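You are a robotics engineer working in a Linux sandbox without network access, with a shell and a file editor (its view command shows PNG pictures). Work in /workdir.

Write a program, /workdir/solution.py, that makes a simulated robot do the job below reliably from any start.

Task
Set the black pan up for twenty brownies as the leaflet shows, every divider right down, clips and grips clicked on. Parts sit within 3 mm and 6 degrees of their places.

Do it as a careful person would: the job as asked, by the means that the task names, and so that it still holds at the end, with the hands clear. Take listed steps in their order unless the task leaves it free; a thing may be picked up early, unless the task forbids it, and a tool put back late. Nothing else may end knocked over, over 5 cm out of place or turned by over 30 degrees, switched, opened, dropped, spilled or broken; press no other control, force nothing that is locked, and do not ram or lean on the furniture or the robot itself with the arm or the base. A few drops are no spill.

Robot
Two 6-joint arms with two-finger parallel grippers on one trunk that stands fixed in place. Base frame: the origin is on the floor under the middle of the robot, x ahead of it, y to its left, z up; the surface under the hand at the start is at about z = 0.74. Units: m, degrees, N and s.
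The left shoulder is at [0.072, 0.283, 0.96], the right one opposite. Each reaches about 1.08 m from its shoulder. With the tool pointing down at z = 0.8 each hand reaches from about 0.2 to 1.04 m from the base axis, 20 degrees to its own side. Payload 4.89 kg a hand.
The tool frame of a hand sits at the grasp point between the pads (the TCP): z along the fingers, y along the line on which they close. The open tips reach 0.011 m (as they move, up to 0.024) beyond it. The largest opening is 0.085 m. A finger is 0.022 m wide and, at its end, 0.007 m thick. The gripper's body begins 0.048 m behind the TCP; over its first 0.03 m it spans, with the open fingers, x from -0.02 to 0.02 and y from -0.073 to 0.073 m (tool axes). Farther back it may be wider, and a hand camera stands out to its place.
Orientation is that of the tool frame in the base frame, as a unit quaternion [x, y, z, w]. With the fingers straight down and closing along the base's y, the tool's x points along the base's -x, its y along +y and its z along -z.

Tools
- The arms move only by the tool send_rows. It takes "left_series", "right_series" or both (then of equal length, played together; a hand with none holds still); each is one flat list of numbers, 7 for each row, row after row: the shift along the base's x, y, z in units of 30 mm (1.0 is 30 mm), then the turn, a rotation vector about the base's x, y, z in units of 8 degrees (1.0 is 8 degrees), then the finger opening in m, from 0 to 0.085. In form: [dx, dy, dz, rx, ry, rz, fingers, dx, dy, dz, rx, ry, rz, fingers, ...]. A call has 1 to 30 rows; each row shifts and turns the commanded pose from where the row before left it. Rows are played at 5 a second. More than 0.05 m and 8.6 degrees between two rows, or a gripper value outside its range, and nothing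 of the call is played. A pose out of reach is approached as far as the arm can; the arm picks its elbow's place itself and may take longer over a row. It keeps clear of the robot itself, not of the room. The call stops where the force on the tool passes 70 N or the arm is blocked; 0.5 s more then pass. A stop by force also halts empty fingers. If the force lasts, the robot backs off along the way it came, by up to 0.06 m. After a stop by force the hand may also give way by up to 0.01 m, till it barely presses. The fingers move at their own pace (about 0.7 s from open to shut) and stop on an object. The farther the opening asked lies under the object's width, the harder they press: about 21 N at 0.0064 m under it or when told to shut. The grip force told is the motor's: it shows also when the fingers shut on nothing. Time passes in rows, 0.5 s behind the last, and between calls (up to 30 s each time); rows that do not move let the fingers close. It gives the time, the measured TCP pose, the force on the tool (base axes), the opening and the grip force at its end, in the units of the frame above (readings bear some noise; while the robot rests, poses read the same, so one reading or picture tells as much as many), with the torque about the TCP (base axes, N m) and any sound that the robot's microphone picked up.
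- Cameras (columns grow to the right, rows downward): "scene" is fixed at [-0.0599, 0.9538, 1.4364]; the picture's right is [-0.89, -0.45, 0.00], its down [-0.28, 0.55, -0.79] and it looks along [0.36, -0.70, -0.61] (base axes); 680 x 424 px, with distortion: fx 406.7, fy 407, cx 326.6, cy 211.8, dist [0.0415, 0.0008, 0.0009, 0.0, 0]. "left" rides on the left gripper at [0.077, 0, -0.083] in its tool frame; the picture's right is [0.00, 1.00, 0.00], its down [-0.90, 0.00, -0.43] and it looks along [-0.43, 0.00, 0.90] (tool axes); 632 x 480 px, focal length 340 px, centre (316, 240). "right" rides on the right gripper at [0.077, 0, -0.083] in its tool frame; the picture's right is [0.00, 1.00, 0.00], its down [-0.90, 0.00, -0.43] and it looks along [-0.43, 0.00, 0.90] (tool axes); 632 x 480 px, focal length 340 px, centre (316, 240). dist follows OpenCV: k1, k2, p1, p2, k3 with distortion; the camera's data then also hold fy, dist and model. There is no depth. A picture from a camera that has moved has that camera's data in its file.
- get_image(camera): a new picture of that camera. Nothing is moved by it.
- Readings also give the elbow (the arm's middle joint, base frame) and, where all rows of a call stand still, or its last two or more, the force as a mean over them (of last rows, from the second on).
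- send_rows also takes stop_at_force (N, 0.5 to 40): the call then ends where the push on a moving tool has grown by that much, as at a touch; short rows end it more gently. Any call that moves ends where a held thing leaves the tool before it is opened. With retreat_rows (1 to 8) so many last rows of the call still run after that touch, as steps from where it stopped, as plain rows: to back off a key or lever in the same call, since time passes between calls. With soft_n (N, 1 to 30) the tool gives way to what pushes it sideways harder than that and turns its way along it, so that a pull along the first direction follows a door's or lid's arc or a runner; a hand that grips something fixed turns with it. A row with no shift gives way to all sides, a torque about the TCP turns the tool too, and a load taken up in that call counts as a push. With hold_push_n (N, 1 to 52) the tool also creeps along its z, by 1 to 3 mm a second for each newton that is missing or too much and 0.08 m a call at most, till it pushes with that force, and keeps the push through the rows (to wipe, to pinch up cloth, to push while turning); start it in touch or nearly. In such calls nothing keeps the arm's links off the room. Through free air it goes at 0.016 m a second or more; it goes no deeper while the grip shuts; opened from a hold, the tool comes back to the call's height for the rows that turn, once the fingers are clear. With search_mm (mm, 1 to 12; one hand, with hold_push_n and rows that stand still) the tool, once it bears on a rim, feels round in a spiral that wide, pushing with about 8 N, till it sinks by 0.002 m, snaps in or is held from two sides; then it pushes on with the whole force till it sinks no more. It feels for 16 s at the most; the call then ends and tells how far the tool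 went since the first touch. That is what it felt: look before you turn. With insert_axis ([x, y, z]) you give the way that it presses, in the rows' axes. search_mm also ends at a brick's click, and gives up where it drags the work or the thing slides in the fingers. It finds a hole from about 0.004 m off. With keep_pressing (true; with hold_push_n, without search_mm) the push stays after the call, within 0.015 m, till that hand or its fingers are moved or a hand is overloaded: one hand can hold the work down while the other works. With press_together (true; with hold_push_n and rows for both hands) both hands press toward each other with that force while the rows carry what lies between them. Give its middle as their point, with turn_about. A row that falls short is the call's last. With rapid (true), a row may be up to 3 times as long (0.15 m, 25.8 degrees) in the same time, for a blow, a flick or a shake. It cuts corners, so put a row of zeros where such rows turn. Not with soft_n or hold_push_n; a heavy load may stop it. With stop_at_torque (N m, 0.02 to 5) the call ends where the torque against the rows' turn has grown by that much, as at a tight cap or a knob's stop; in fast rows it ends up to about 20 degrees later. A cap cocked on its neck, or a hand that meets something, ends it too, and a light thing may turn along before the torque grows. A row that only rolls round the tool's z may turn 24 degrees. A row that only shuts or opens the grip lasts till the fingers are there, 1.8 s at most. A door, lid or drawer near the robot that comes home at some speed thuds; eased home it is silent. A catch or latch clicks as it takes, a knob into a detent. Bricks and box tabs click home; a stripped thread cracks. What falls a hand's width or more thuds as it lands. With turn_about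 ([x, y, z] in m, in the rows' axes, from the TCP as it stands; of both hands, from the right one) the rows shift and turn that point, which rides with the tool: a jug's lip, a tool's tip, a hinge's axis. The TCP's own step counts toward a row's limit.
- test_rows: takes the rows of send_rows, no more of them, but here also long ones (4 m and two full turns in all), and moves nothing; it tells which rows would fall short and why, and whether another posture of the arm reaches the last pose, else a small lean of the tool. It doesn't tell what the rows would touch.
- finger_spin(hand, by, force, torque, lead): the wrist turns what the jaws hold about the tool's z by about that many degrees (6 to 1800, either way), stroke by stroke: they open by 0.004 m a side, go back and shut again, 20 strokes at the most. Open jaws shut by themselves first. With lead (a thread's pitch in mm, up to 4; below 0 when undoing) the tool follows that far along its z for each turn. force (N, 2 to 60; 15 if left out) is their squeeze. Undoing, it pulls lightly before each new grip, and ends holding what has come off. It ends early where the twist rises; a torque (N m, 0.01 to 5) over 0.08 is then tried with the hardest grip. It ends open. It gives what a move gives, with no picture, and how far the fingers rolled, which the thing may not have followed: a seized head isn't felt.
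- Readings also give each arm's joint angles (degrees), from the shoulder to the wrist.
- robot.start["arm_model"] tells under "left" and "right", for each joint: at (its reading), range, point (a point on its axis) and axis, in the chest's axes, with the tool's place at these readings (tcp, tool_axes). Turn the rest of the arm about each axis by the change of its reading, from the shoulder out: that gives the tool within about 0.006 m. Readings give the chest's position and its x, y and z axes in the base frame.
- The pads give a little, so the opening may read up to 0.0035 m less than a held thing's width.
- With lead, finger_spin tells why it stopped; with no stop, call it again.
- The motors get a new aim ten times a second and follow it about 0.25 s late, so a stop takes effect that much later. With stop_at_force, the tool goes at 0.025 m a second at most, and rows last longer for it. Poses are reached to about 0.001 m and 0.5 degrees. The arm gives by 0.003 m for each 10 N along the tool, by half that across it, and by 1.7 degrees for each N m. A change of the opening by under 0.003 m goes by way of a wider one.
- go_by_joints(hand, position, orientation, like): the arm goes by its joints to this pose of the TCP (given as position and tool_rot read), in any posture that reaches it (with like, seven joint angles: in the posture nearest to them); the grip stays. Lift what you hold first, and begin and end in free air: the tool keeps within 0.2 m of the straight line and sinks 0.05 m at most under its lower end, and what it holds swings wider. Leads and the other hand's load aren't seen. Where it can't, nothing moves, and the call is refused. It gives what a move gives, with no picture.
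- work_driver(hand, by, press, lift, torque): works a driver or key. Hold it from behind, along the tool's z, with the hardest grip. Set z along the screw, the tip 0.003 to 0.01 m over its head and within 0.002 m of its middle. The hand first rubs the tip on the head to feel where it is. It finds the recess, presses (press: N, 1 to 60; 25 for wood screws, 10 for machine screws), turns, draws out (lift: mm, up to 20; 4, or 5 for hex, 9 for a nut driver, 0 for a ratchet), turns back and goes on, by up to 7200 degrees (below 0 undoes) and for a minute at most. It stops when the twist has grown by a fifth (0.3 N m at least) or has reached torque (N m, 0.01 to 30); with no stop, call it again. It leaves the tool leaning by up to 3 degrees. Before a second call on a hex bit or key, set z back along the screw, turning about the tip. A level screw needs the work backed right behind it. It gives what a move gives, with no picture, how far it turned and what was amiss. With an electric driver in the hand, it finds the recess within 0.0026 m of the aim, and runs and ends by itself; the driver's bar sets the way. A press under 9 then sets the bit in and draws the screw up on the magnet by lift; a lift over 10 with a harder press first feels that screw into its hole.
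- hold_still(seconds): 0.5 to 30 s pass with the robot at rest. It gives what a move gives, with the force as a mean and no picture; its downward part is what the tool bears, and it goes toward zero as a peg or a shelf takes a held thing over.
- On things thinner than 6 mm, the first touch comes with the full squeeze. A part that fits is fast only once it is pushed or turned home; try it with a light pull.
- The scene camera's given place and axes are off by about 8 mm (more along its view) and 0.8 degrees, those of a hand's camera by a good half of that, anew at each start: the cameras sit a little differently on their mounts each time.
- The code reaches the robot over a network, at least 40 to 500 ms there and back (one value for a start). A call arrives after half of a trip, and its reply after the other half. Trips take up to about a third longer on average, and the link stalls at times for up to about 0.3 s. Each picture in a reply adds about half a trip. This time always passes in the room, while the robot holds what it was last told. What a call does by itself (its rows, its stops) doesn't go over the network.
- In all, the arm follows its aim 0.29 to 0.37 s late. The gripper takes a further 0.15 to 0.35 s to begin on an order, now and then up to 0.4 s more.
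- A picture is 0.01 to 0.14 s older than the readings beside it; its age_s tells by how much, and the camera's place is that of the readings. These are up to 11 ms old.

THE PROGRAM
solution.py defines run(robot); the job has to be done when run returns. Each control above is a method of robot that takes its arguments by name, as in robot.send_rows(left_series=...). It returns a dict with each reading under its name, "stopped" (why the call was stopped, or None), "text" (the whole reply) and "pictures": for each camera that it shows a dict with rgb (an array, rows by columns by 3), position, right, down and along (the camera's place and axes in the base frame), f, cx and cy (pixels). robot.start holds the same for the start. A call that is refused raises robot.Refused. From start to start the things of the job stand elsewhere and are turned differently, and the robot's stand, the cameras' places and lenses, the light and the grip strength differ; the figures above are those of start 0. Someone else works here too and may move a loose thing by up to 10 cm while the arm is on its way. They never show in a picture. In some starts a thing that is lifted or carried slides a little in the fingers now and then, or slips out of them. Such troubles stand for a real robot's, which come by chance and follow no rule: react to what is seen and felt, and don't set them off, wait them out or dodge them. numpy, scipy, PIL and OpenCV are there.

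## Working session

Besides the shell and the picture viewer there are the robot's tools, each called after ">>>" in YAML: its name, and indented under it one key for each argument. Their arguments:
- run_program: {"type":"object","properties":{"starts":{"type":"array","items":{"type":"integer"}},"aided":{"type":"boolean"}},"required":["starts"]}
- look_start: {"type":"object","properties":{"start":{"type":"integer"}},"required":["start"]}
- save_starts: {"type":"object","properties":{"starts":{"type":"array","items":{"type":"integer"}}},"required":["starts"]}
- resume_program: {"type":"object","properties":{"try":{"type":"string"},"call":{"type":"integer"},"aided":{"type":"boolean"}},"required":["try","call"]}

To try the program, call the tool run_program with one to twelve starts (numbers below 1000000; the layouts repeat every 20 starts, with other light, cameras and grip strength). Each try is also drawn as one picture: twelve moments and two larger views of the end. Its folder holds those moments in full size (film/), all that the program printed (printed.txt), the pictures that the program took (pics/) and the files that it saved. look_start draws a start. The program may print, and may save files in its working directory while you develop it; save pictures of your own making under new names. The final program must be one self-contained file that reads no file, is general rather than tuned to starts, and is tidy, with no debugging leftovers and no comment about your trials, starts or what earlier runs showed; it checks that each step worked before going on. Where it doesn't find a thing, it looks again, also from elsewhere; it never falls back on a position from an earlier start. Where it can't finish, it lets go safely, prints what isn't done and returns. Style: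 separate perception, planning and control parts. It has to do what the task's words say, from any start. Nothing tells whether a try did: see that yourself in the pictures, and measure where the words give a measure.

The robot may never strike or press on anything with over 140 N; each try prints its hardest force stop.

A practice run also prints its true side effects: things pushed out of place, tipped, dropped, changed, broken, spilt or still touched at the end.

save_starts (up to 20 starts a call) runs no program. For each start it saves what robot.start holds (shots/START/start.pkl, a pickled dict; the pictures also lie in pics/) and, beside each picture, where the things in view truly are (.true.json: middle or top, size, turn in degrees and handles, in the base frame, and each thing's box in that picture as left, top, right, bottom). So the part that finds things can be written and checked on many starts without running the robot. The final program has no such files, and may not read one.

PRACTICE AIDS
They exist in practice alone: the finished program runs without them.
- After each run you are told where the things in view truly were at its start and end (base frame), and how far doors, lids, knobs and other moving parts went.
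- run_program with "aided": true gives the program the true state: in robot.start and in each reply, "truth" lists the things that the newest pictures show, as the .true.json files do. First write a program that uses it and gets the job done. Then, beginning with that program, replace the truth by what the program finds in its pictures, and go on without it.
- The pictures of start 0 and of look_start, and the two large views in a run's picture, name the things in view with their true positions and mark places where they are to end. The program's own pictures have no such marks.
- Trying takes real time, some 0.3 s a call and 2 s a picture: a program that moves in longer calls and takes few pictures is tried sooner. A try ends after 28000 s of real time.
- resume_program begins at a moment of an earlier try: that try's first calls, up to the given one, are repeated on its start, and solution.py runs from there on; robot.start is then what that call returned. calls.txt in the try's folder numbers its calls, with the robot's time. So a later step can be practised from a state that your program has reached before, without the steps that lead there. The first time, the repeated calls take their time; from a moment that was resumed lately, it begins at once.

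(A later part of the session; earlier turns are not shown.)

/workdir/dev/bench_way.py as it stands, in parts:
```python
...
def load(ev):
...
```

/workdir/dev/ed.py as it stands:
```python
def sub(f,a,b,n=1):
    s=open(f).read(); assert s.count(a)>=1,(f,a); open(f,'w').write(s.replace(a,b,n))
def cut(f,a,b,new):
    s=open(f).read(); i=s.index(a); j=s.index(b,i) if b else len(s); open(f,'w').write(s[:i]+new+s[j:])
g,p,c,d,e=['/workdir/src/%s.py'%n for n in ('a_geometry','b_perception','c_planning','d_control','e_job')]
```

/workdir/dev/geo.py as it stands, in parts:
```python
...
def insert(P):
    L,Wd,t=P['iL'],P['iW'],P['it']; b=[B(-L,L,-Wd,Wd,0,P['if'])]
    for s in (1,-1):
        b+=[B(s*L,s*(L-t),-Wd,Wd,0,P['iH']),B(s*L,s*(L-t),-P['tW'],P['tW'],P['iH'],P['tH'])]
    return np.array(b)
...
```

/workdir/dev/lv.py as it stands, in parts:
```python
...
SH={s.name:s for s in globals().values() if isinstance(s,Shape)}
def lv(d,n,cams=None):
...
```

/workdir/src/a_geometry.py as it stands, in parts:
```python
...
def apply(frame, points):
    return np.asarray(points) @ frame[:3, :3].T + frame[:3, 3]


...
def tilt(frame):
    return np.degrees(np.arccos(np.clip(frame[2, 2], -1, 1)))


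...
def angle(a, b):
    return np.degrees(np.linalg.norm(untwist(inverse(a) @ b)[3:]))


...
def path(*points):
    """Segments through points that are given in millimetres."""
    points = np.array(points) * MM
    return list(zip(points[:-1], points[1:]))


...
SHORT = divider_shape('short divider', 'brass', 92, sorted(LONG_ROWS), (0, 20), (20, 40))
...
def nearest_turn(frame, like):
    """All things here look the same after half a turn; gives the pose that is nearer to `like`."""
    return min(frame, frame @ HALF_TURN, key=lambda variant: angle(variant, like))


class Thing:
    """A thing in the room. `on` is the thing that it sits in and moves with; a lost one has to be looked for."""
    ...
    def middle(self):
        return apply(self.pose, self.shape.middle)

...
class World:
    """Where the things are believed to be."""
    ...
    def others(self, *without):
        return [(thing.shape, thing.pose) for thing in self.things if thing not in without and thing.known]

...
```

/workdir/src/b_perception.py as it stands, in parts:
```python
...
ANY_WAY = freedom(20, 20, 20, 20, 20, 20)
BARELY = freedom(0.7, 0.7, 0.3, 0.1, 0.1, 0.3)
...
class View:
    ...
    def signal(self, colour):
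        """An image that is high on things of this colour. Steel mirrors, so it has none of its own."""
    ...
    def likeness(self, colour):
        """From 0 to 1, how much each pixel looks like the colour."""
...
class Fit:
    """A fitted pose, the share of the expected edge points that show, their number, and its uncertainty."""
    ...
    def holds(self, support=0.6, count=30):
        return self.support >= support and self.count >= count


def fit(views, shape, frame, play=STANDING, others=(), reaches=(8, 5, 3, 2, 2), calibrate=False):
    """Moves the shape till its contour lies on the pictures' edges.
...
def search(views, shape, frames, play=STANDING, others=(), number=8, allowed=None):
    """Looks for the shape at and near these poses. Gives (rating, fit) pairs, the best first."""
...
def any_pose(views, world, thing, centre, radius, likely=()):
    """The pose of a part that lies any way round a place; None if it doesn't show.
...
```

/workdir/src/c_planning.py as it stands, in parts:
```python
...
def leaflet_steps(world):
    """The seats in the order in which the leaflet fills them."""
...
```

View /workdir/dev/v.png

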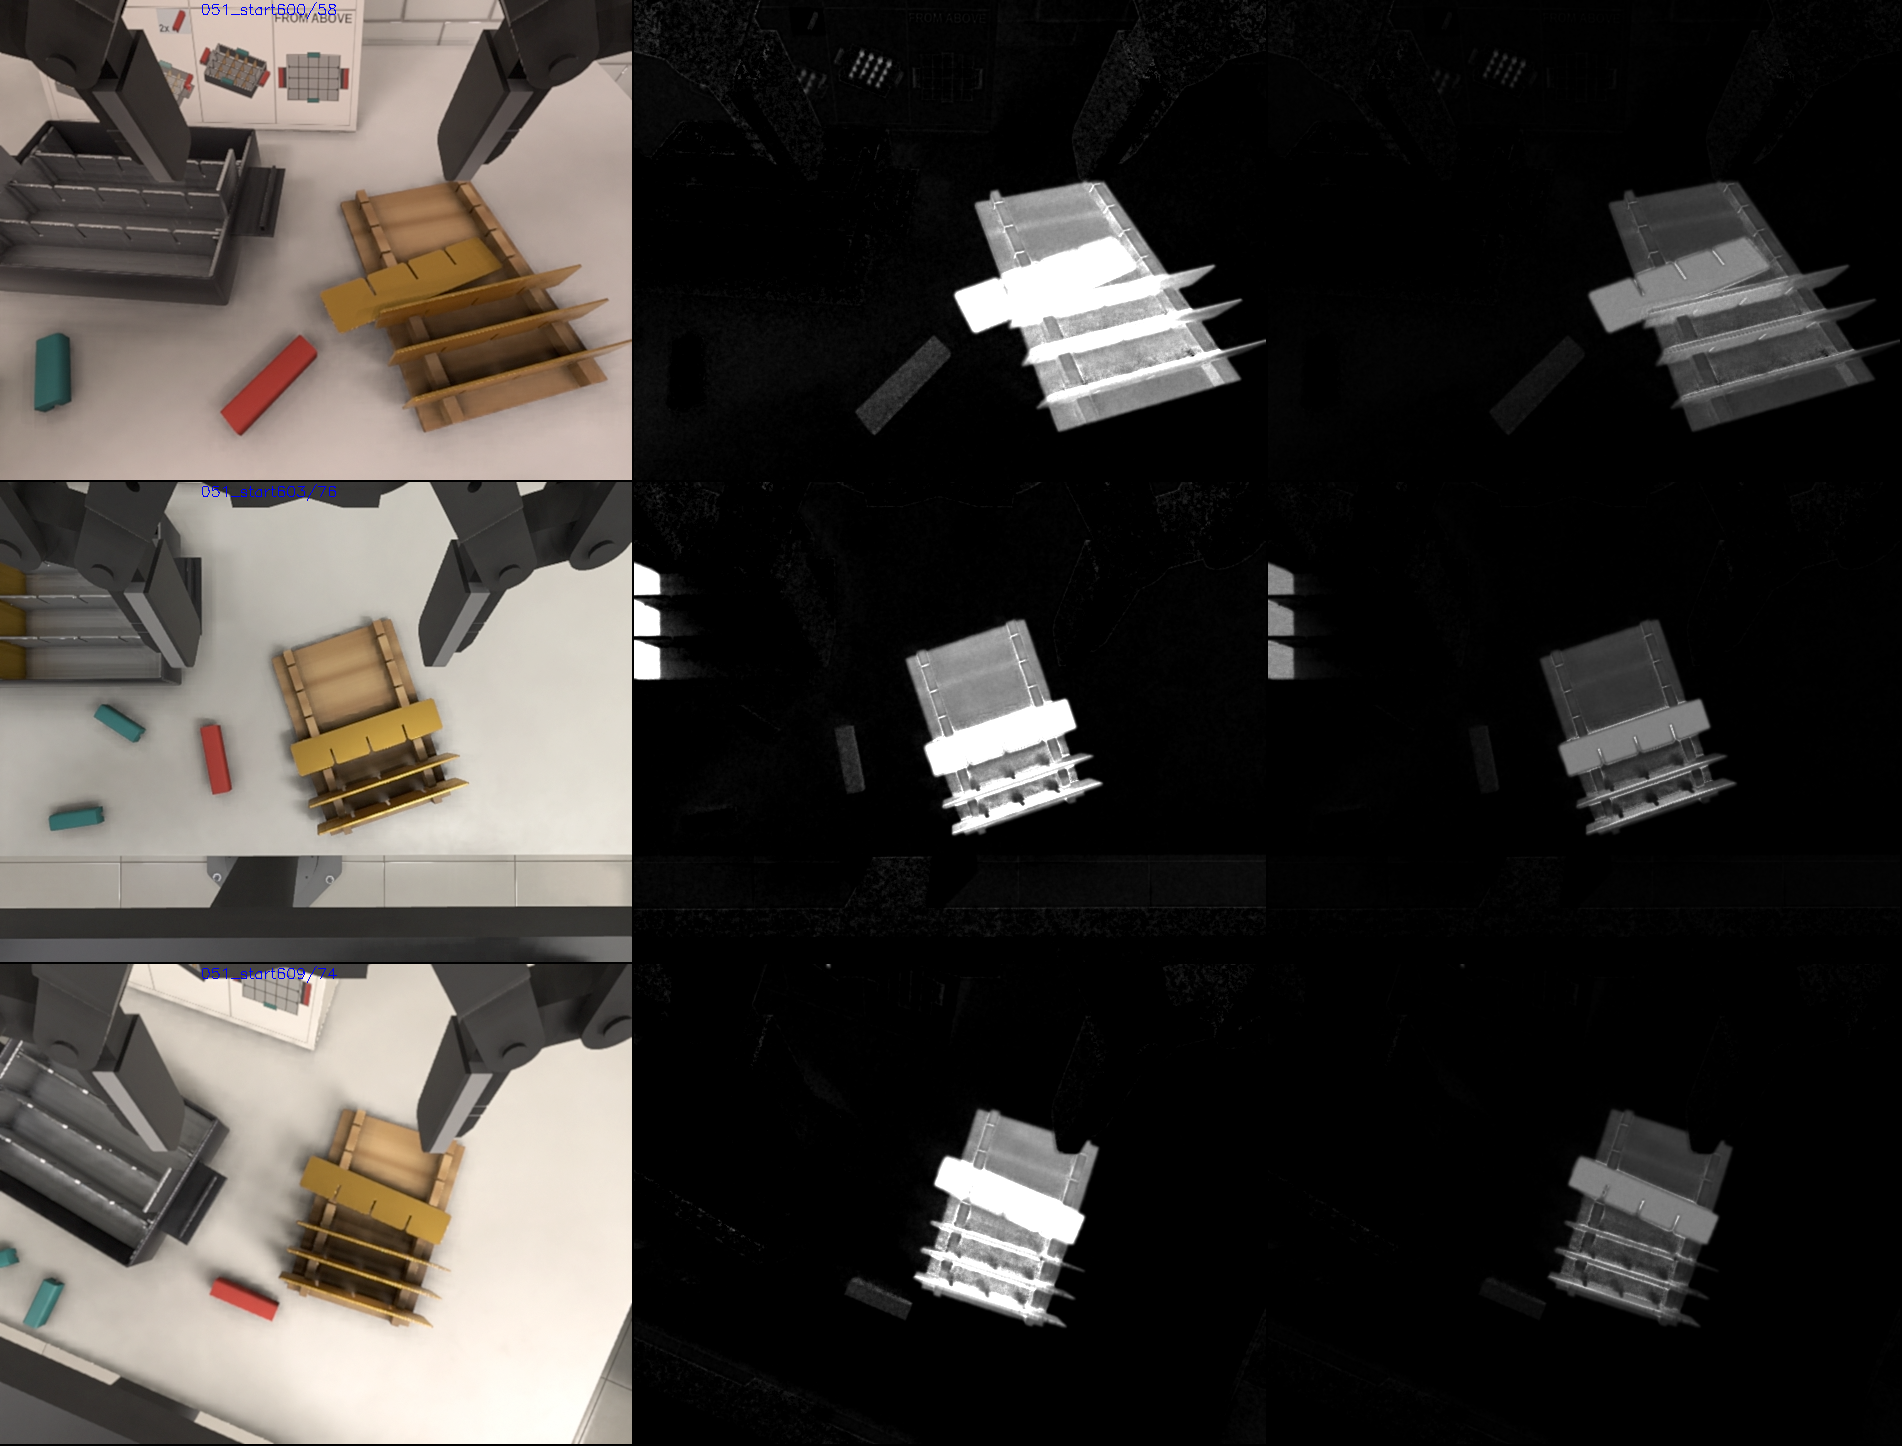

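```bash
cd /workdir; cat > dev/t34.py <<'E'
exec(open('/workdir/dev/bench_way.py').read())
data=[x for x in pickle.load(open('/workdir/dev/way.pkl','rb')) if '022_' not in x[0][1] and '023_' not in x[0][1] and x[0][0]=='spot' and x[0][3]>=6]
cases=[]
for ev,fs,sure in data:
    if '605' in ev[1] and ev[2][0]>80: continue
    w=lv(ev[1],ev[2][-1]+1).world; w0=lv(ev[1],ev[2][0]).world; th=w.things[ev[3]]
    for t,t0 in zip(w.things,w0.things):
        if t0.lost and t is not th: t.lost=True
    cases.append((ev[1],ev[2],w.others(th),fs[0][0]))
# hard cases: search them once with a low threshold
for d,ps,idx in (('051_start600',range(56,61),8),('051_start600',range(72,78),8),('051_start603',range(74,80),8),('051_start603',range(91,97),8),('051_start609',range(72,78),6),('051_start609',range(105,111),6),('051_start609',range(135,141),6)):
    views=[lv(d,n) for n in ps]; w=views[0].world; th=w.things[idx]
    Fit.holds.__defaults__=(0.45,30)
    fr=any_pose(views,w,th,np.r_[th.middle[:2],0.76],0.15)
    print(d,fr is not None and apply(fr,SHORT.middle)*1000,flush=True)
    cases.append((d,list(ps),w.others(th),fr))
pickle.dump([(d,ps,[(s.name,f) for s,f in o],fr) for d,ps,o,fr in cases],open('/workdir/dev/brass.pkl','wb'))
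E
cat > dev/t35.py <<'E'
exec(open('/workdir/dev/lv.py').read())
cases=pickle.load(open('/workdir/dev/brass.pkl','rb'))
def sig(v,kind):
    r,g,b=np.moveaxis(v.rgb,2,0)
    if kind[0]=='ratio': im=np.clip((g-b)/(g+b+0.1)/kind[1],0,1)
    if kind[0]=='diff': im=np.clip((g-b)/kind[1],0,1.5)
    if kind[0]=='mix': im=np.clip((g-b)/(g+b+kind[2])/kind[1],0,1.5)
    return np.ascontiguousarray(im[...,None],np.float32)
kinds=[('ratio',0.3),('ratio',0.6),('diff',0.3),('mix',0.3,0.6),('mix',0.2,1.2)]
R={k:[] for k in kinds}
for d,ps,o,fr in cases:
    if fr is None: continue
    views=[lv(d,n) for n in ps]; others=[(SH[n],f) for n,f in o]
    tr=[t for v in views for t in v.truth or [] if 'short' in t['name']]
    line=''
    for k in kinds:
        for v in views: v._signals['brass']=sig(v,k)
        r=fit(views,SHORT,fr,ANY_WAY,others,reaches=(4,3,2,2)); m=apply(r.pose,SHORT.middle)
        err=min([np.linalg.norm(m-t['centre']) for t in tr],default=1)*1000
        R[k].append((r.support,err)); line+='  %.2f %4.1f'%(r.support,min(err,99))
    if min(R[k][-1][0] for k in kinds)<0.8: print(d[-12:],ps[0],'tilt %3.0f'%tilt(fr),line,flush=True)
for k in kinds:
    a=np.array(R[k]); e=a[a[:,1]<8,1]; print(k,len(a),'support pct',np.percentile(a[:,0],[0,5,10,25,50]),'err',np.percentile(e,[50,90,100]))
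E
time python3 dev/t34.py; time python3 dev/t35.py
```

```text
051_start600 [ 393.89 -167.24  761.18]
051_start600 [ 393.83 -167.66  761.06]
051_start603 [ 382.66 -193.46  763.32]
051_start603 [ 383.87 -193.08  760.78]
051_start609 [ 513.43 -197.8   760.32]
051_start609 [ 513.61 -196.06  760.13]
051_start609 [ 513.81 -197.77  760.03]
s/021_start2 72 tilt   4   0.81  0.9  0.86  1.2  0.83  1.4  0.81  0.8  0.75  1.6
s/021_start3 67 tilt  88   0.71  2.3  0.81  2.2  0.99  0.4  0.81  1.6  0.88  1.3
s/021_start9 61 tilt   0   0.75  3.0  0.77  3.2  0.94  1.9  0.81  2.6  0.85  2.4
s/021_start9 74 tilt   3   0.68  1.8  0.79  2.0  0.87  2.5  0.83  1.8  0.83  1.7
s/021_start9 81 tilt   4   0.60  1.9  0.74  2.3  0.83  2.4  0.79  2.0  0.77  1.9
s/027_start2 60 tilt  90   0.65  1.1  0.81  1.1  0.97  1.1  0.87  1.0  0.88  1.0
s/027_start7 53 tilt  96   0.64  0.7  0.76  0.8  0.98  0.8  0.81  0.7  0.86  0.8
s/027_start9 53 tilt   1   0.72  2.9  0.75  3.3  0.95  1.6  0.81  2.5  0.83  2.2
/037_start51 56 tilt  95   0.61  1.5  0.71  2.3  0.95  0.9  0.75  1.5  0.81  0.9
051_start600 100 tilt  89   0.60  1.8  0.86  2.4  0.98  0.7  0.84  1.6  0.89  1.3
051_start600 112 tilt   1   0.78  2.8  0.78  3.2  0.88  1.7  0.81  2.1  0.82  2.0
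051_start600 122 tilt  89   0.68  0.8  0.84  3.1  0.99  0.7  0.87  0.8  0.92  0.9
051_start600 128 tilt  93   0.69  1.3  0.83  1.4  0.98  0.9  0.85  0.9  0.90  0.8
051_start600 141 tilt   2   0.73  1.3  0.72  1.6  0.86  1.2  0.85  0.3  0.84  0.1
051_start601 55 tilt   5   0.78  0.9  0.75  0.9  0.91  0.4  0.83  0.8  0.85  0.6
051_start602 58 tilt   1   0.76  1.3  0.77  1.0  0.98  1.1  0.87  1.0  0.90  0.7
051_start602 93 tilt  62   0.78  2.2  0.85  2.5  0.98  0.5  0.91  2.0  0.93  1.6
051_start603 184 tilt  89   0.60  2.7  0.76  2.6  0.99  1.0  0.84  1.7  0.90  1.5
051_start603 197 tilt  94   0.76  1.2  0.83  2.0  1.00  0.7  0.88  1.4  0.94  1.0
051_start603 209 tilt   2   0.74  1.3  0.84  1.0  0.87  0.9  0.91  0.9  0.91  0.8
051_start604 65 tilt  89   0.66  0.6  0.83  1.2  0.98  0.6  0.90  0.7  0.93  0.6
051_start604 78 tilt   1   0.75  1.4  0.82  1.5  0.94  1.8  0.88  1.3  0.87  1.3
051_start604 91 tilt  88   0.62  1.3  0.67  1.8  0.91  0.6  0.75  1.9  0.83  1.4
051_start605 58 tilt  79   0.62 99.0  0.79 99.0  0.99 99.0  0.86 99.0  0.87 99.0
051_start606 58 tilt  86   0.61  1.4  0.81  2.3  0.99  1.1  0.88  1.3  0.92  1.1
051_start606 78 tilt   2   0.71  1.4  0.84  1.4  0.94  1.8  0.89  1.2  0.91  1.0
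051_start606 103 tilt   2   0.73  1.3  0.83  1.1  0.93  1.3  0.89  1.0  0.88  0.9
051_start607 54 tilt  90   0.65  2.5  0.81  2.1  0.99  0.7  0.87  1.3  0.91  1.1
051_start607 67 tilt  87   0.67  2.3  0.82  2.7  0.98  0.7  0.89  1.9  0.93  1.8
051_start607 100 tilt   2   0.80  1.3  0.86  0.9  0.94  1.3  0.90  0.7  0.88  0.6
051_start608 69 tilt  88   0.63  2.8  0.79  2.7  1.00  0.7  0.87  1.6  0.90  1.4
051_start608 81 tilt   8   0.85  1.7  0.93  1.4  0.92  1.4  0.86  1.0  0.80  1.1
051_start609 65 tilt   3   0.68  2.0  0.83  1.7  0.91  2.7  0.86  1.6  0.86  1.3
051_start610 57 tilt  62   0.66  0.9  0.70  0.9  0.91  0.4  0.79  0.8  0.80  0.8
051_start610 82 tilt  88   0.70  0.6  0.76  0.8  0.96  0.5  0.81  0.9  0.86  0.8
051_start610 89 tilt  88   0.69  2.5  0.76  3.1  0.99  0.7  0.89  1.7  0.93  1.5
051_start611 58 tilt  59   0.71  1.9  0.79  1.6  0.96  0.1  0.90  1.3  0.93  1.2
051_start611 65 tilt  58   0.74  2.4  0.80  2.5  0.92  1.1  0.82  2.0  0.86  1.9
051_start611 88 tilt   3   0.79  1.1  0.83  1.0  0.92  1.0  0.89  0.9  0.93  0.8
051_start611 101 tilt  85   0.77  0.8  0.84  2.1  0.98  0.3  0.91  0.9  0.94  0.7
051_start600 56 tilt  88   0.59  1.3  0.81  2.0  0.99  1.0  0.84  1.2  0.87  0.8
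051_start600 72 tilt  89   0.58  1.7  0.84  2.2  0.99  1.1  0.89  1.8  0.90  1.2
051_start603 74 tilt  92   0.54  1.6  0.69  1.8  0.94  0.9  0.72  1.4  0.78  1.1
051_start603 91 tilt  88   0.58  3.1  0.73  2.6  0.99  0.9  0.81  1.7  0.88  1.4
051_start609 72 tilt  89   0.53  3.1  0.69  3.0  0.99  0.8  0.81  1.9  0.89  1.2
051_start609 105 tilt  90   0.56  3.4  0.70  2.7  0.98  0.8  0.75  2.0  0.85  1.6
051_start609 135 tilt  89   0.53  3.6  0.66  2.6  0.98  0.9  0.72  2.1  0.82  1.5
('ratio', 0.3) 102 support pct [0.53 0.58 0.61 0.69 0.82] err [1.09 2.53 3.63]
('ratio', 0.6) 102 support pct [0.66 0.7  0.75 0.81 0.86] err [1.21 2.66 3.26]
('diff', 0.3) 102 support pct [0.83 0.87 0.91 0.95 0.98] err [0.76 1.61 2.65]
('mix', 0.3, 0.6) 102 support pct [0.72 0.79 0.81 0.86 0.9 ] err [0.97 2.   2.61]
('mix', 0.2, 1.2) 102 support pct [0.75 0.81 0.83 0.88 0.93] err [0.93 1.88 2.35]
real	0m49.477s
user	0m49.199s
sys	0m0.484s

real	1m47.971s
user	1m47.978s
sys	0m0.148s
```

```bash
cd /workdir; grep -n "def signal" -A14 src/b_perception.py; grep -n "upside_down\|FREE_BEHIND\|def rolled" src/*.py; cmp solution.py dev/sol_045.py && echo "solution.py is the fallback"
```

```text
102:    def signal(self, colour):
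103-        """An image that is high on things of this colour. Steel mirrors, so it has none of its own."""
104-        if colour not in self._signals:
105-            r, g, b = np.moveaxis(self.rgb, 2, 0)
106-            excess = {'teal': (g, r), 'red': (r, g), 'brass': (g, b), 'wood': (r, b)}
107-            if colour in excess:
108-                more, less = excess[colour]
109-                image = np.clip((more - less) / (more + less + 0.1) / 0.3, 0, 1)[..., None]
110-            else:
111-                image = 1 - self.rgb.mean(2, keepdims=True) if colour == 'black' else self.rgb
112-            self._signals[colour] = np.ascontiguousarray(image, np.float32)
113-        return self._signals[colour]
114-
115-    def likeness(self, colour):
116-        """From 0 to 1, how much each pixel looks like the colour."""
src/a_geometry.py:19:FREE_BEHIND_LEAFLET = 0.125
src/a_geometry.py:148:    def rolled(self, frame, roll):
src/a_geometry.py:301:        return self.leaflet.middle[0] + FREE_BEHIND_LEAFLET if self.leaflet.known else np.inf
src/b_perception.py:415:def upside_down(views, shape, frame):
src/e_job.py:167:        return not upside_down(views, load.part.shape, load.part.pose)
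solution.py is the fallback
```

```bash
cd /workdir; python3 - <<'E'
exec(open('/workdir/dev/ed.py').read())
cut(p,"    def signal(self, colour):","    def likeness(",'''    def signal(self, colour):
        """An image that is high on things of this colour. Steel mirrors, so it has none of its own.

        Brass goes by the amount of yellow, not by its share, which is as high in the holder's shadows.
        """
        if colour not in self._signals:
            r, g, b = np.moveaxis(self.rgb, 2, 0)
            excess = {'teal': (g, r), 'red': (r, g), 'wood': (r, b)}
            if colour in excess:
                more, less = excess[colour]
                image = np.clip((more - less) / (more + less + 0.1) / 0.3, 0, 1)[..., None]
            elif colour == 'brass':
                image = np.clip((g - b) / 0.3, 0, 1.5)[..., None]
            else:
                image = 1 - self.rgb.mean(2, keepdims=True) if colour == 'black' else self.rgb
            self._signals[colour] = np.ascontiguousarray(image, np.float32)
        return self._signals[colour]

''')
E
cat > dev/t36.py <<'E'
# seated / absent support in views from above the pan, and in-hand fits: old and new brass signal
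exec(open('/workdir/dev/lv.py').read())
import re
def old(v):
    r,g,b=np.moveaxis(v.rgb,2,0); v._signals['brass']=np.ascontiguousarray(np.clip((g-b)/(g+b+0.1)/0.3,0,1)[...,None],np.float32)
res={'present':[],'absent':[],'hand':[]}
for f in sorted(glob.glob('/workdir/runs/0[345]*/log.txt')):
    d=os.path.dirname(f); L=open(f).read().split('\n')
    for i,l in enumerate(L):
        m=re.search(r' pic (\d+) ',l)
        if m and i+3<len(L) and 'correct pan True' in L[i+1] and 'correct insert' in L[i+2] and 'confirm' in L[i+3]:
            n=int(m.group(1))
            if not os.path.exists('%s/%03d.pkl'%(d,n+1)): continue
            v=lv(d,n); w=lv(d,n+1).world
            if not v.truth or w.insert.on is None: continue
            tr=[np.array(t['centre']) for t in v.truth if 'short' in t['name']]
            for seat in leaflet_steps(w)[4:8]:
                mid=apply(seat.pose,SHORT.middle); near=min([np.linalg.norm(mid-t) for t in tr],default=1)
                others=[(t.shape,t.pose) for t in w.things if t.known and not (t.shape is SHORT and np.linalg.norm(t.middle-mid)<0.01)]
                s=[]
                for k in (0,1):
                    v._signals={}
                    if k==0: old(v)
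                    r=fit([v],SHORT,seat.pose,BARELY,others,reaches=(4,3,2)); s.append(r.support)
                if r.count>=25: res['present' if near<0.004 else 'absent'].append(s)
for k in ('present','absent'):
    a=np.array(res[k]); print(k,len(a),'old',np.percentile(a[:,0],[0,1,10,50,90,99,100]),'new',np.percentile(a[:,1],[0,1,10,50,90,99,100]))
E
cat > dev/t37.py <<'E'
# full searches with the new signal, and searches for a divider that isn't there
exec(open('/workdir/dev/lv.py').read())
cases=pickle.load(open('/workdir/dev/brass.pkl','rb'))
for d,ps,o,fr in cases[::3]+cases[-7:]:
    views=[lv(d,n) for n in ps]; w=World(); pool=list(w.things)
    for n,f in o:
        t=next(t for t in pool if t.shape.name==n); pool.remove(t); t.pose,t.lost=f,False
    th=next(t for t in pool if t.shape is SHORT); m=apply(fr,SHORT.middle)
    r=any_pose(views,w,th,np.r_[m[:2]+[0.03,-0.03],0.765],0.12)
    line='%s %d tilt %3.0f '%(d[-12:],ps[0],tilt(fr))+('NONE' if r is None else 'off %.1f mm %.1f deg'%(np.linalg.norm(apply(r,SHORT.middle)-m)*1000,angle(nearest_turn(r,fr),fr)))
    th.pose,th.lost=fr,False; ghost=Thing(SHORT); w.things.append(ghost)
    r=any_pose(views,w,ghost,np.r_[m[:2],0.765],0.22)
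    print(line,'| ghost',r is not None and (apply(r,SHORT.middle)*1000,round(tilt(r))),flush=True)
E
(time python3 dev/t36.py) > dev/t36.txt 2>&1 & 
(timeout 560 python3 dev/t37.py) > dev/t37.txt 2>&1; wait; cat dev/t36.txt dev/t37.txt
```

```text
present 709 old [0.63 0.78 0.85 0.95 0.99 1.   1.  ] new [0.63 0.74 0.89 0.94 1.   1.   1.  ]
absent 835 old [0.   0.   0.   0.   0.   0.05 0.07] new [0. 0. 0. 0. 0. 0. 0.]

real	1m17.578s
user	1m11.913s
sys	0m1.058s
s/021_start2 72 tilt   4 off 1.9 mm 4.2 deg | ghost False
s/021_start7 53 tilt  89 off 1.0 mm 0.2 deg | ghost False
s/021_start7 73 tilt  90 off 0.8 mm 0.1 deg | ghost False
s/021_start9 61 tilt   0 off 1.4 mm 0.3 deg | ghost False
s/027_start1 75 tilt   0 off 0.7 mm 0.3 deg | ghost False
s/027_start7 53 tilt  96 off 0.2 mm 0.4 deg | ghost False
/037_start50 99 tilt  90 off 0.3 mm 0.3 deg | ghost False
/037_start50 119 tilt  90 off 0.3 mm 0.5 deg | ghost False
/037_start50 138 tilt  89 off 0.4 mm 0.0 deg | ghost False
/037_start53 53 tilt  97 off 0.8 mm 1.5 deg | ghost False
/037_start53 72 tilt  97 off 0.7 mm 0.2 deg | ghost False
/038_start50 69 tilt  90 off 0.3 mm 0.3 deg | ghost False
/038_start53 66 tilt  91 off 0.4 mm 0.3 deg | ghost False
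051_start600 112 tilt   1 off 1.2 mm 0.9 deg | ghost False
051_start600 141 tilt   2 off 2.3 mm 2.2 deg | ghost False
051_start601 80 tilt  90 off 0.4 mm 0.3 deg | ghost False
051_start602 58 tilt   1 off 2.0 mm 2.0 deg | ghost False
051_start602 93 tilt  62 off 1.8 mm 1.6 deg | ghost (array([ 437.21, -152.26,  770.5 ]), 60)
051_start602 118 tilt  89 off 0.6 mm 0.7 deg | ghost False
051_start602 137 tilt  96 off 1.3 mm 0.9 deg | ghost False
051_start603 197 tilt  94 off 1.5 mm 1.5 deg | ghost False
051_start604 78 tilt   1 off 2.3 mm 2.9 deg | ghost False
051_start605 58 tilt  79 off 1.7 mm 1.4 deg | ghost False
051_start606 58 tilt  86 off 0.8 mm 0.8 deg | ghost False
051_start606 91 tilt   2 off 1.3 mm 2.6 deg | ghost False
051_start607 67 tilt  87 off 1.8 mm 0.4 deg | ghost (array([ 569.71, -108.06,  758.93]), 87)
051_start607 100 tilt   2 off 2.3 mm 2.2 deg | ghost False
051_start608 81 tilt   8 off 1.4 mm 2.1 deg | ghost False
051_start609 65 tilt   3 off 3.7 mm 4.0 deg | ghost False
051_start610 82 tilt  88 off 0.6 mm 1.4 deg | ghost False
051_start611 58 tilt  59 off 1.9 mm 0.5 deg | ghost (array([ 502.02, -136.96,  770.78]), 59)
051_start611 88 tilt   3 off 1.3 mm 2.2 deg | ghost False
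051_start600 72 tilt  89 off 1.7 mm 1.3 deg | ghost (array([ 393.56, -166.21,  762.  ]), 90)
051_start609 72 tilt  89 off 3.1 mm 2.5 deg | ghost (array([ 512.32, -197.71,  763.23]), 92)
051_start600 56 tilt  88 off 1.4 mm 2.5 deg | ghost (array([ 393.39, -166.08,  761.78]), 91)
051_start600 72 tilt  89 off 1.7 mm 1.3 deg | ghost (array([ 393.56, -166.21,  762.  ]), 90)
051_start603 74 tilt  92 off 1.0 mm 1.5 deg | ghost (array([ 382.74, -194.46,  763.85]), 92)
051_start603 91 tilt  88 off 3.3 mm 4.3 deg | ghost (array([ 382.8 , -194.38,  763.59]), 92)
```

```bash
cd /workdir; awk '$1>900' runs/051_start608/log.txt | grep -v "   pic " | cut -c1-210 | sed -n 1,110p
```

```text
 901.2   held True 0.0021 34.6 [-0.3  0.   0.1 -0.   0.1  0. ] [-2.2, -1.2, 0.9]
 926.9   inspect 0.94/278 [-0.9  0.  -0.1  0.   0.1 -0. ] err [ 0.8 -0.2  0.5] yaw 0.1 tilt 0.2/1
 932.4   confirm pan 0.99/133 err [0.5 0.3 2.3] yaw -0.2 tilt 0.0/0
 934.7     settle 2.3s [ 0.7 -0.1  0.2  0.1 -0.1  0.2]
 937.6     feel 4 True [-0.2 -0.1 -3.3  0.1  0.  -0.2] [-0.2, 0.3, 0.8] [-0.01, 0.01, -0.01]
 937.6   slot_in True [-1.   0.2 17.2  0.1 -0.   0.2] 
 948.1     feel 6 True [ 0.2 -0.4 -3.9 -0.1 -0.   0.2] [-0.6, -0.8, 0.5] [-0.02, 0.0, 0.04]
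 949.4   press True
 951.8   correct pan True 1.00/220 [-0.1  0.1 -0.   0.  -0.   0. ] err [0.4 0.2 2.3] yaw -0.2 tilt 0.0/0
 951.8   correct insert True 1.00/228 [-0.1  0.1  0.   0.   0.   0. ] err [ 0.3 -0.2 -0. ] yaw -0.2 tilt 0.0/0
 951.8   confirm short divider 0.96/128 err [-0.2  0.1 -0. ] yaw -0.2 tilt 0.0/0
 951.8 == fill short divider [23.  0.  3.]
 951.8   choices 280 280 0.7s
 956.7  pick right short divider [ 357.3 -135.1  768. ] roll 0 at [-0.   0.  46.5] open 20 att [ 0.  -0.  24.8 76.6]
 961.4   correct holder True 1.00/181 [ 0.2  0.1 -0.  -0.  -0.   0.1] err [-0.1  0.1 -0. ] yaw 0.5 tilt 0.0/0
 968.6     settle 4.3s [-0.3  0.2 -0.7  0.5  0.2  0.3]
 971.4     feel 5 False [-0.2 -0.1  0.6 -0.1 -0.3  0.3] [-0.7, -0.8, 0.0] [-0.02, -0.01, 0.0]
 973.2   held True 0.0019 34.1 [ 0.2  0.  -0.6  0.   0.3  0. ] [-0.1, 0.1, 0.1]
 973.2   confirm holder 1.00/74 err [-0.1  0.1 -0. ] yaw 0.5 tilt 0.0/0
 975.8     feel 15 False [-0.   0.7  0.4 -0.1  0.1  0. ] [-0.4, -0.1, 0.0] [0.01, 0.05, -0.01]
 984.3 DROP short divider share 0.89 [473.1 247.8 838.9]
 984.3 SETBACK in fill injected drop
 984.3  find short divider
1015.2   correct pan True 0.89/1556 [-0.3  0.  -0.  -0.   0.  -0. ] err [ 0.5 -0.1  2.3] yaw -0.2 tilt 0.0/0
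1015.2   spot short divider True 0.85/775 0.85/775 err [-0.7 -0.5  1.5] yaw 0.0 tilt 7.6/9 18s pics [81, 82, 83, 84, 85, 86] index 9 (0.12, True) [472.3 244.5 783.5]
1029.3   correct pan True 1.00/220 [ 0.2  0.3 -0.  -0.  -0.   0. ] err [0.1 0.1 2.3] yaw -0.2 tilt 0.0/0
1029.3   correct insert True 1.00/226 [ 0.  -0.1  0.   0.   0.  -0. ] err [ 0.1 -0.3 -0. ] yaw -0.2 tilt 0.0/0
1029.3 == fill short divider [23.  0.  3.]
1029.3   choices 72 72 0.3s
1029.3  pick left short divider [472.3 244.5 783.5] roll 0 at [-24.8   0.   43.3] open 20 att [-9.9 34.9 -0.4  8.4]
1037.8     settle 4.1s [-0.7  0.6  0.1  0.3  0.1  0.1]
1040.5     feel 5 False [-0.  -0.7  0.3 -0.1  0.2 -0.1] [-0.2, 0.8, 0.0] [0.01, 0.01, -0.04]
1042.2   held True 0.0019 34.9 [ 0.   0.  -0.3  0.  -0.2  0. ] [-0.1, 0.9, -0.4]
1044.4     feel 15 False [-0.   0.3  0.5 -0.1  0.1  0.1] [0.0, 0.0, -2.2] [0.07, 0.05, 0.02]
1064.4   inspect 0.97/274 [ 1.1  0.  -0.4  0.   0.6  0. ] err [-0.1  0.5  1. ] yaw -0.0 tilt 0.5/1
1070.0   confirm pan 1.00/113 err [0.1 0.1 2.3] yaw -0.2 tilt 0.0/0
1072.3     settle 2.3s [-0.2  0.2 -0.2 -0.2  0.1 -0.1]
1075.4     feel 4 False [ 0.4  0.2 -0.6  0.4  0.  -0. ] [-0.4, -0.3, -0.6] [-0.01, 0.01, 0.01]
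1075.4   slot_in True [-0.   0.1 14.7 -0.4  0.   0.2] thud
1086.9     feel 6 True [ 0.5  0.4 -3.9 -0.2 -0.1  0.2] [0.0, -0.3, 1.4] [-0.02, -0.01, 0.01]
1088.4   press True
1090.9   correct pan True 1.00/220 [ 0.  -0.4 -0.   0.  -0.   0. ] err [0.5 0.1 2.3] yaw -0.2 tilt 0.0/0
1090.9   correct insert True 1.00/225 [-0.7  0.2  0.  -0.   0.   0.1] err [ 0.3  0.1 -0. ] yaw -0.1 tilt 0.0/0
1090.9   confirm short divider 0.80/128 err [ 0.8 -0.2 -0. ] yaw -0.1 tilt 0.0/0
1090.9 == fill short divider [69.  0.  3.]
1090.9   choices 278 278 0.8s
1095.7  pick right short divider [ 324.8 -141.6  768. ] roll 0 at [-0.   0.  46.5] open 20 att [ 0.  -0.  26.  75.4]
1100.4   correct holder True 0.97/183 [-0.1  0.1 -0.  -0.   0.  -0. ] err [-0.2 -0.1 -0. ] yaw 0.5 tilt 0.0/0
1104.7     settle 1.5s [ 0.2 -0.1 -0.2  0.  -0.2  0. ]
1107.5     feel 5 False [ 0.2 -0.   0.1  0.   0.4  0. ] [0.1, 0.5, -0.5] [0.02, 0.02, -0.02]
1109.0   held True 0.0019 34.3 [-0.2  0.  -0.1  0.  -0.4  0. ] [-0.5, -0.4, 0.4]
1109.0   confirm holder 0.93/57 err [-0.2 -0.1 -0. ] yaw 0.5 tilt 0.0/0
1111.7     feel 15 False [0.3 0.3 0.5 0.  0.  0. ] [0.3, 0.3, -0.3] [0.0, -0.03, -0.01]
1118.4 DROP short divider share 0.57 [423.4 159.  847.1]
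1118.4 SETBACK in fill injected drop
1118.4  find short divider
1149.4   correct pan True 0.89/1465 [-0.2  0.1 -0.  -0.   0.  -0. ] err [ 0.4 -0.1  2.3] yaw -0.2 tilt 0.0/0
1149.4   spot short divider True 0.89/972 0.89/972 err [-0.2 -0.   1.1] yaw 0.1 tilt 110.0/109 10s pics [94, 95, 96, 97, 98, 99] index 6 (0.12, True) [412.8  61.  783.1]
1163.8   correct pan True 1.00/206 [ 0.1 -0.1 -0.  -0.   0.  -0. ] err [0.5 0.1 2.3] yaw -0.2 tilt 0.0/0
1163.8   correct insert True 1.00/209 [ 0.  0.  0. -0.  0.  0.] err [ 0.3  0.  -0. ] yaw -0.1 tilt 0.0/0
1163.8 == fill short divider [69.  0.  3.]
1163.8   choices 38 0 0.3s
1163.8  pick left short divider [412.8  61.  783.1] roll 270 at [66.3 23.7 20. ] open 58 att [  3.8  20.4 -22.1  85.9]
1171.6     settle 1.6s [-0.1 -0.3 -0.5  0.1  0.   0. ]
1174.1     feel 5 False [-0.2  0.2  0.7 -0.  -0.   0. ] [-0.1, 0.7, 3.1] [-0.02, -0.04, 0.02]
1177.7     feel 3 False [ 0.8 -0.2 -1.   0.2  0.   0. ] [0.1, 0.4, 3.6] [-0.03, -0.02, 0.04]
1180.6   held True 0.0371 2.2 [-0.8  0.  -2.5  0.  -0.   0. ] [-6.7, 2.9, 6.3]
1182.7 SETBACK in feel the short divider slipped out of the fingers
1182.7  find short divider
1206.2   correct pan True 0.83/992 0.83/992 [-0.2  0.1 -0.  -0.   0.   0.1] err [-0.6 -0.1  2.3] yaw -0.1 tilt 0.0/0
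1206.2   correct holder True 0.92/864 [-0.4  0.1  0.   0.  -0.  -0. ] err [-0.3 -0.4 -0. ] yaw 0.4 tilt 0.0/0
1206.2   spot short divider True 0.86/857 0.86/857 err [0.2 0.2 0.6] yaw -0.3 tilt 107.0/107 16s pics [101, 102, 103, 104, 105] index 6 (0.12, True) [416.2  57.2 781.6]
1222.4   correct pan True 1.00/207 [ 0.2 -0.2 -0.  -0.   0.  -0.1] err [-0.4  0.1  2.3] yaw -0.1 tilt 0.0/0
1222.4   correct insert True 0.99/174 [ 0.9 -0.4  0.   0.  -0.   0.6] err [-0.4  0.  -0. ] yaw -0.4 tilt 0.0/0
1222.4 == fill short divider [69.  0.  3.]
1222.4   choices 38 0 0.1s
1222.4  pick left short divider [416.2  57.2 781.6] roll 270 at [66.3 23.7 20. ] open 58 att [  1.1  18.2 -21.4  87.3]
1229.8     settle 1.5s [-0.4  0.1  0.4 -0.  -0.2 -0.1]
1232.2     feel 5 False [ 0.1 -0.1 -0.8  0.3  0.1  0.4] [-0.3, 0.2, -0.4] [0.04, 0.01, -0.01]
1235.5     feel 3 False [ 0.7 -0.8 -0.3 -0.4  0.1 -0.2] [0.3, 0.1, 0.0] [-0.01, 0.02, -0.04]
1237.9   held True 0.0401 32.2 [-0.7  0.  -3.2  0.  -0.1  0. ] [-1.2, -6.5, 1.9]
1240.0     feel 15 False [-1.8 -0.1  1.  -0.3 -0.3 -0.4] [-0.7, 1.1, -0.3] [-0.04, -0.05, 0.0]
1240.0  hand_over [-45.9  -5.9 -10.7   6.1] [35.8  5.8 16.9 20.3] at [ 6.2  0.  45.7]
1256.9     settle 4.1s [-0.3  0.1  0.6  0.   0.1 -0.3]
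1259.7     feel 5 False [ 1.1  0.4 -0.2  0.   0.1 -0.3] [-0.7, 0.0, 0.8] [0.03, 0.0, -0.01]
1261.3   held True 0.002 34.7 [-1.1  0.   0.2  0.  -0.1  0. ] [2.3, -0.9, 0.7]
1287.3   inspect 0.97/278 [-0.8  0.   2.6  0.   2.4  0. ] err [0.5 0.4 0.8] yaw 0.1 tilt 2.3/2
1293.3   confirm pan 0.98/101 err [0.6 0.1 2.3] yaw -0.1 tilt 0.0/0
1298.2     settle 4.9s [ 0.6  0.3  0.1 -0.1 -0.1 -0.1]
1301.4     feel 4 True [ 0.3 -0.  -5.8 -0.2  0.2 -0.1] [0.7, -0.2, 0.4] [0.0, -0.02, 0.0]
1301.4   slot_in True [ 0.8  0.1 19.8  0.2  0.2  0.1] thud
1311.3     feel 6 True [ 0.4  0.3 -3.8 -0.1 -0.1 -0. ] [-0.4, -0.8, 1.4] [0.05, -0.03, 0.0]
1312.7   press True
1316.9   correct pan True 1.00/216 [-0.1  0.1 -0.  -0.   0.  -0. ] err [ 0.5 -0.   2.3] yaw -0.2 tilt 0.0/0
1316.9   correct insert True 0.99/171 [-0.3  0.1  0.  -0.  -0.   0. ] err [-0.6 -0.4 -0. ] yaw -0.4 tilt 0.0/0
1316.9   confirm short divider 0.83/139 err [-0.1  0.6 -0. ] yaw 1.6 tilt 0.0/0
1316.9 RSS 396 CPU 131
```

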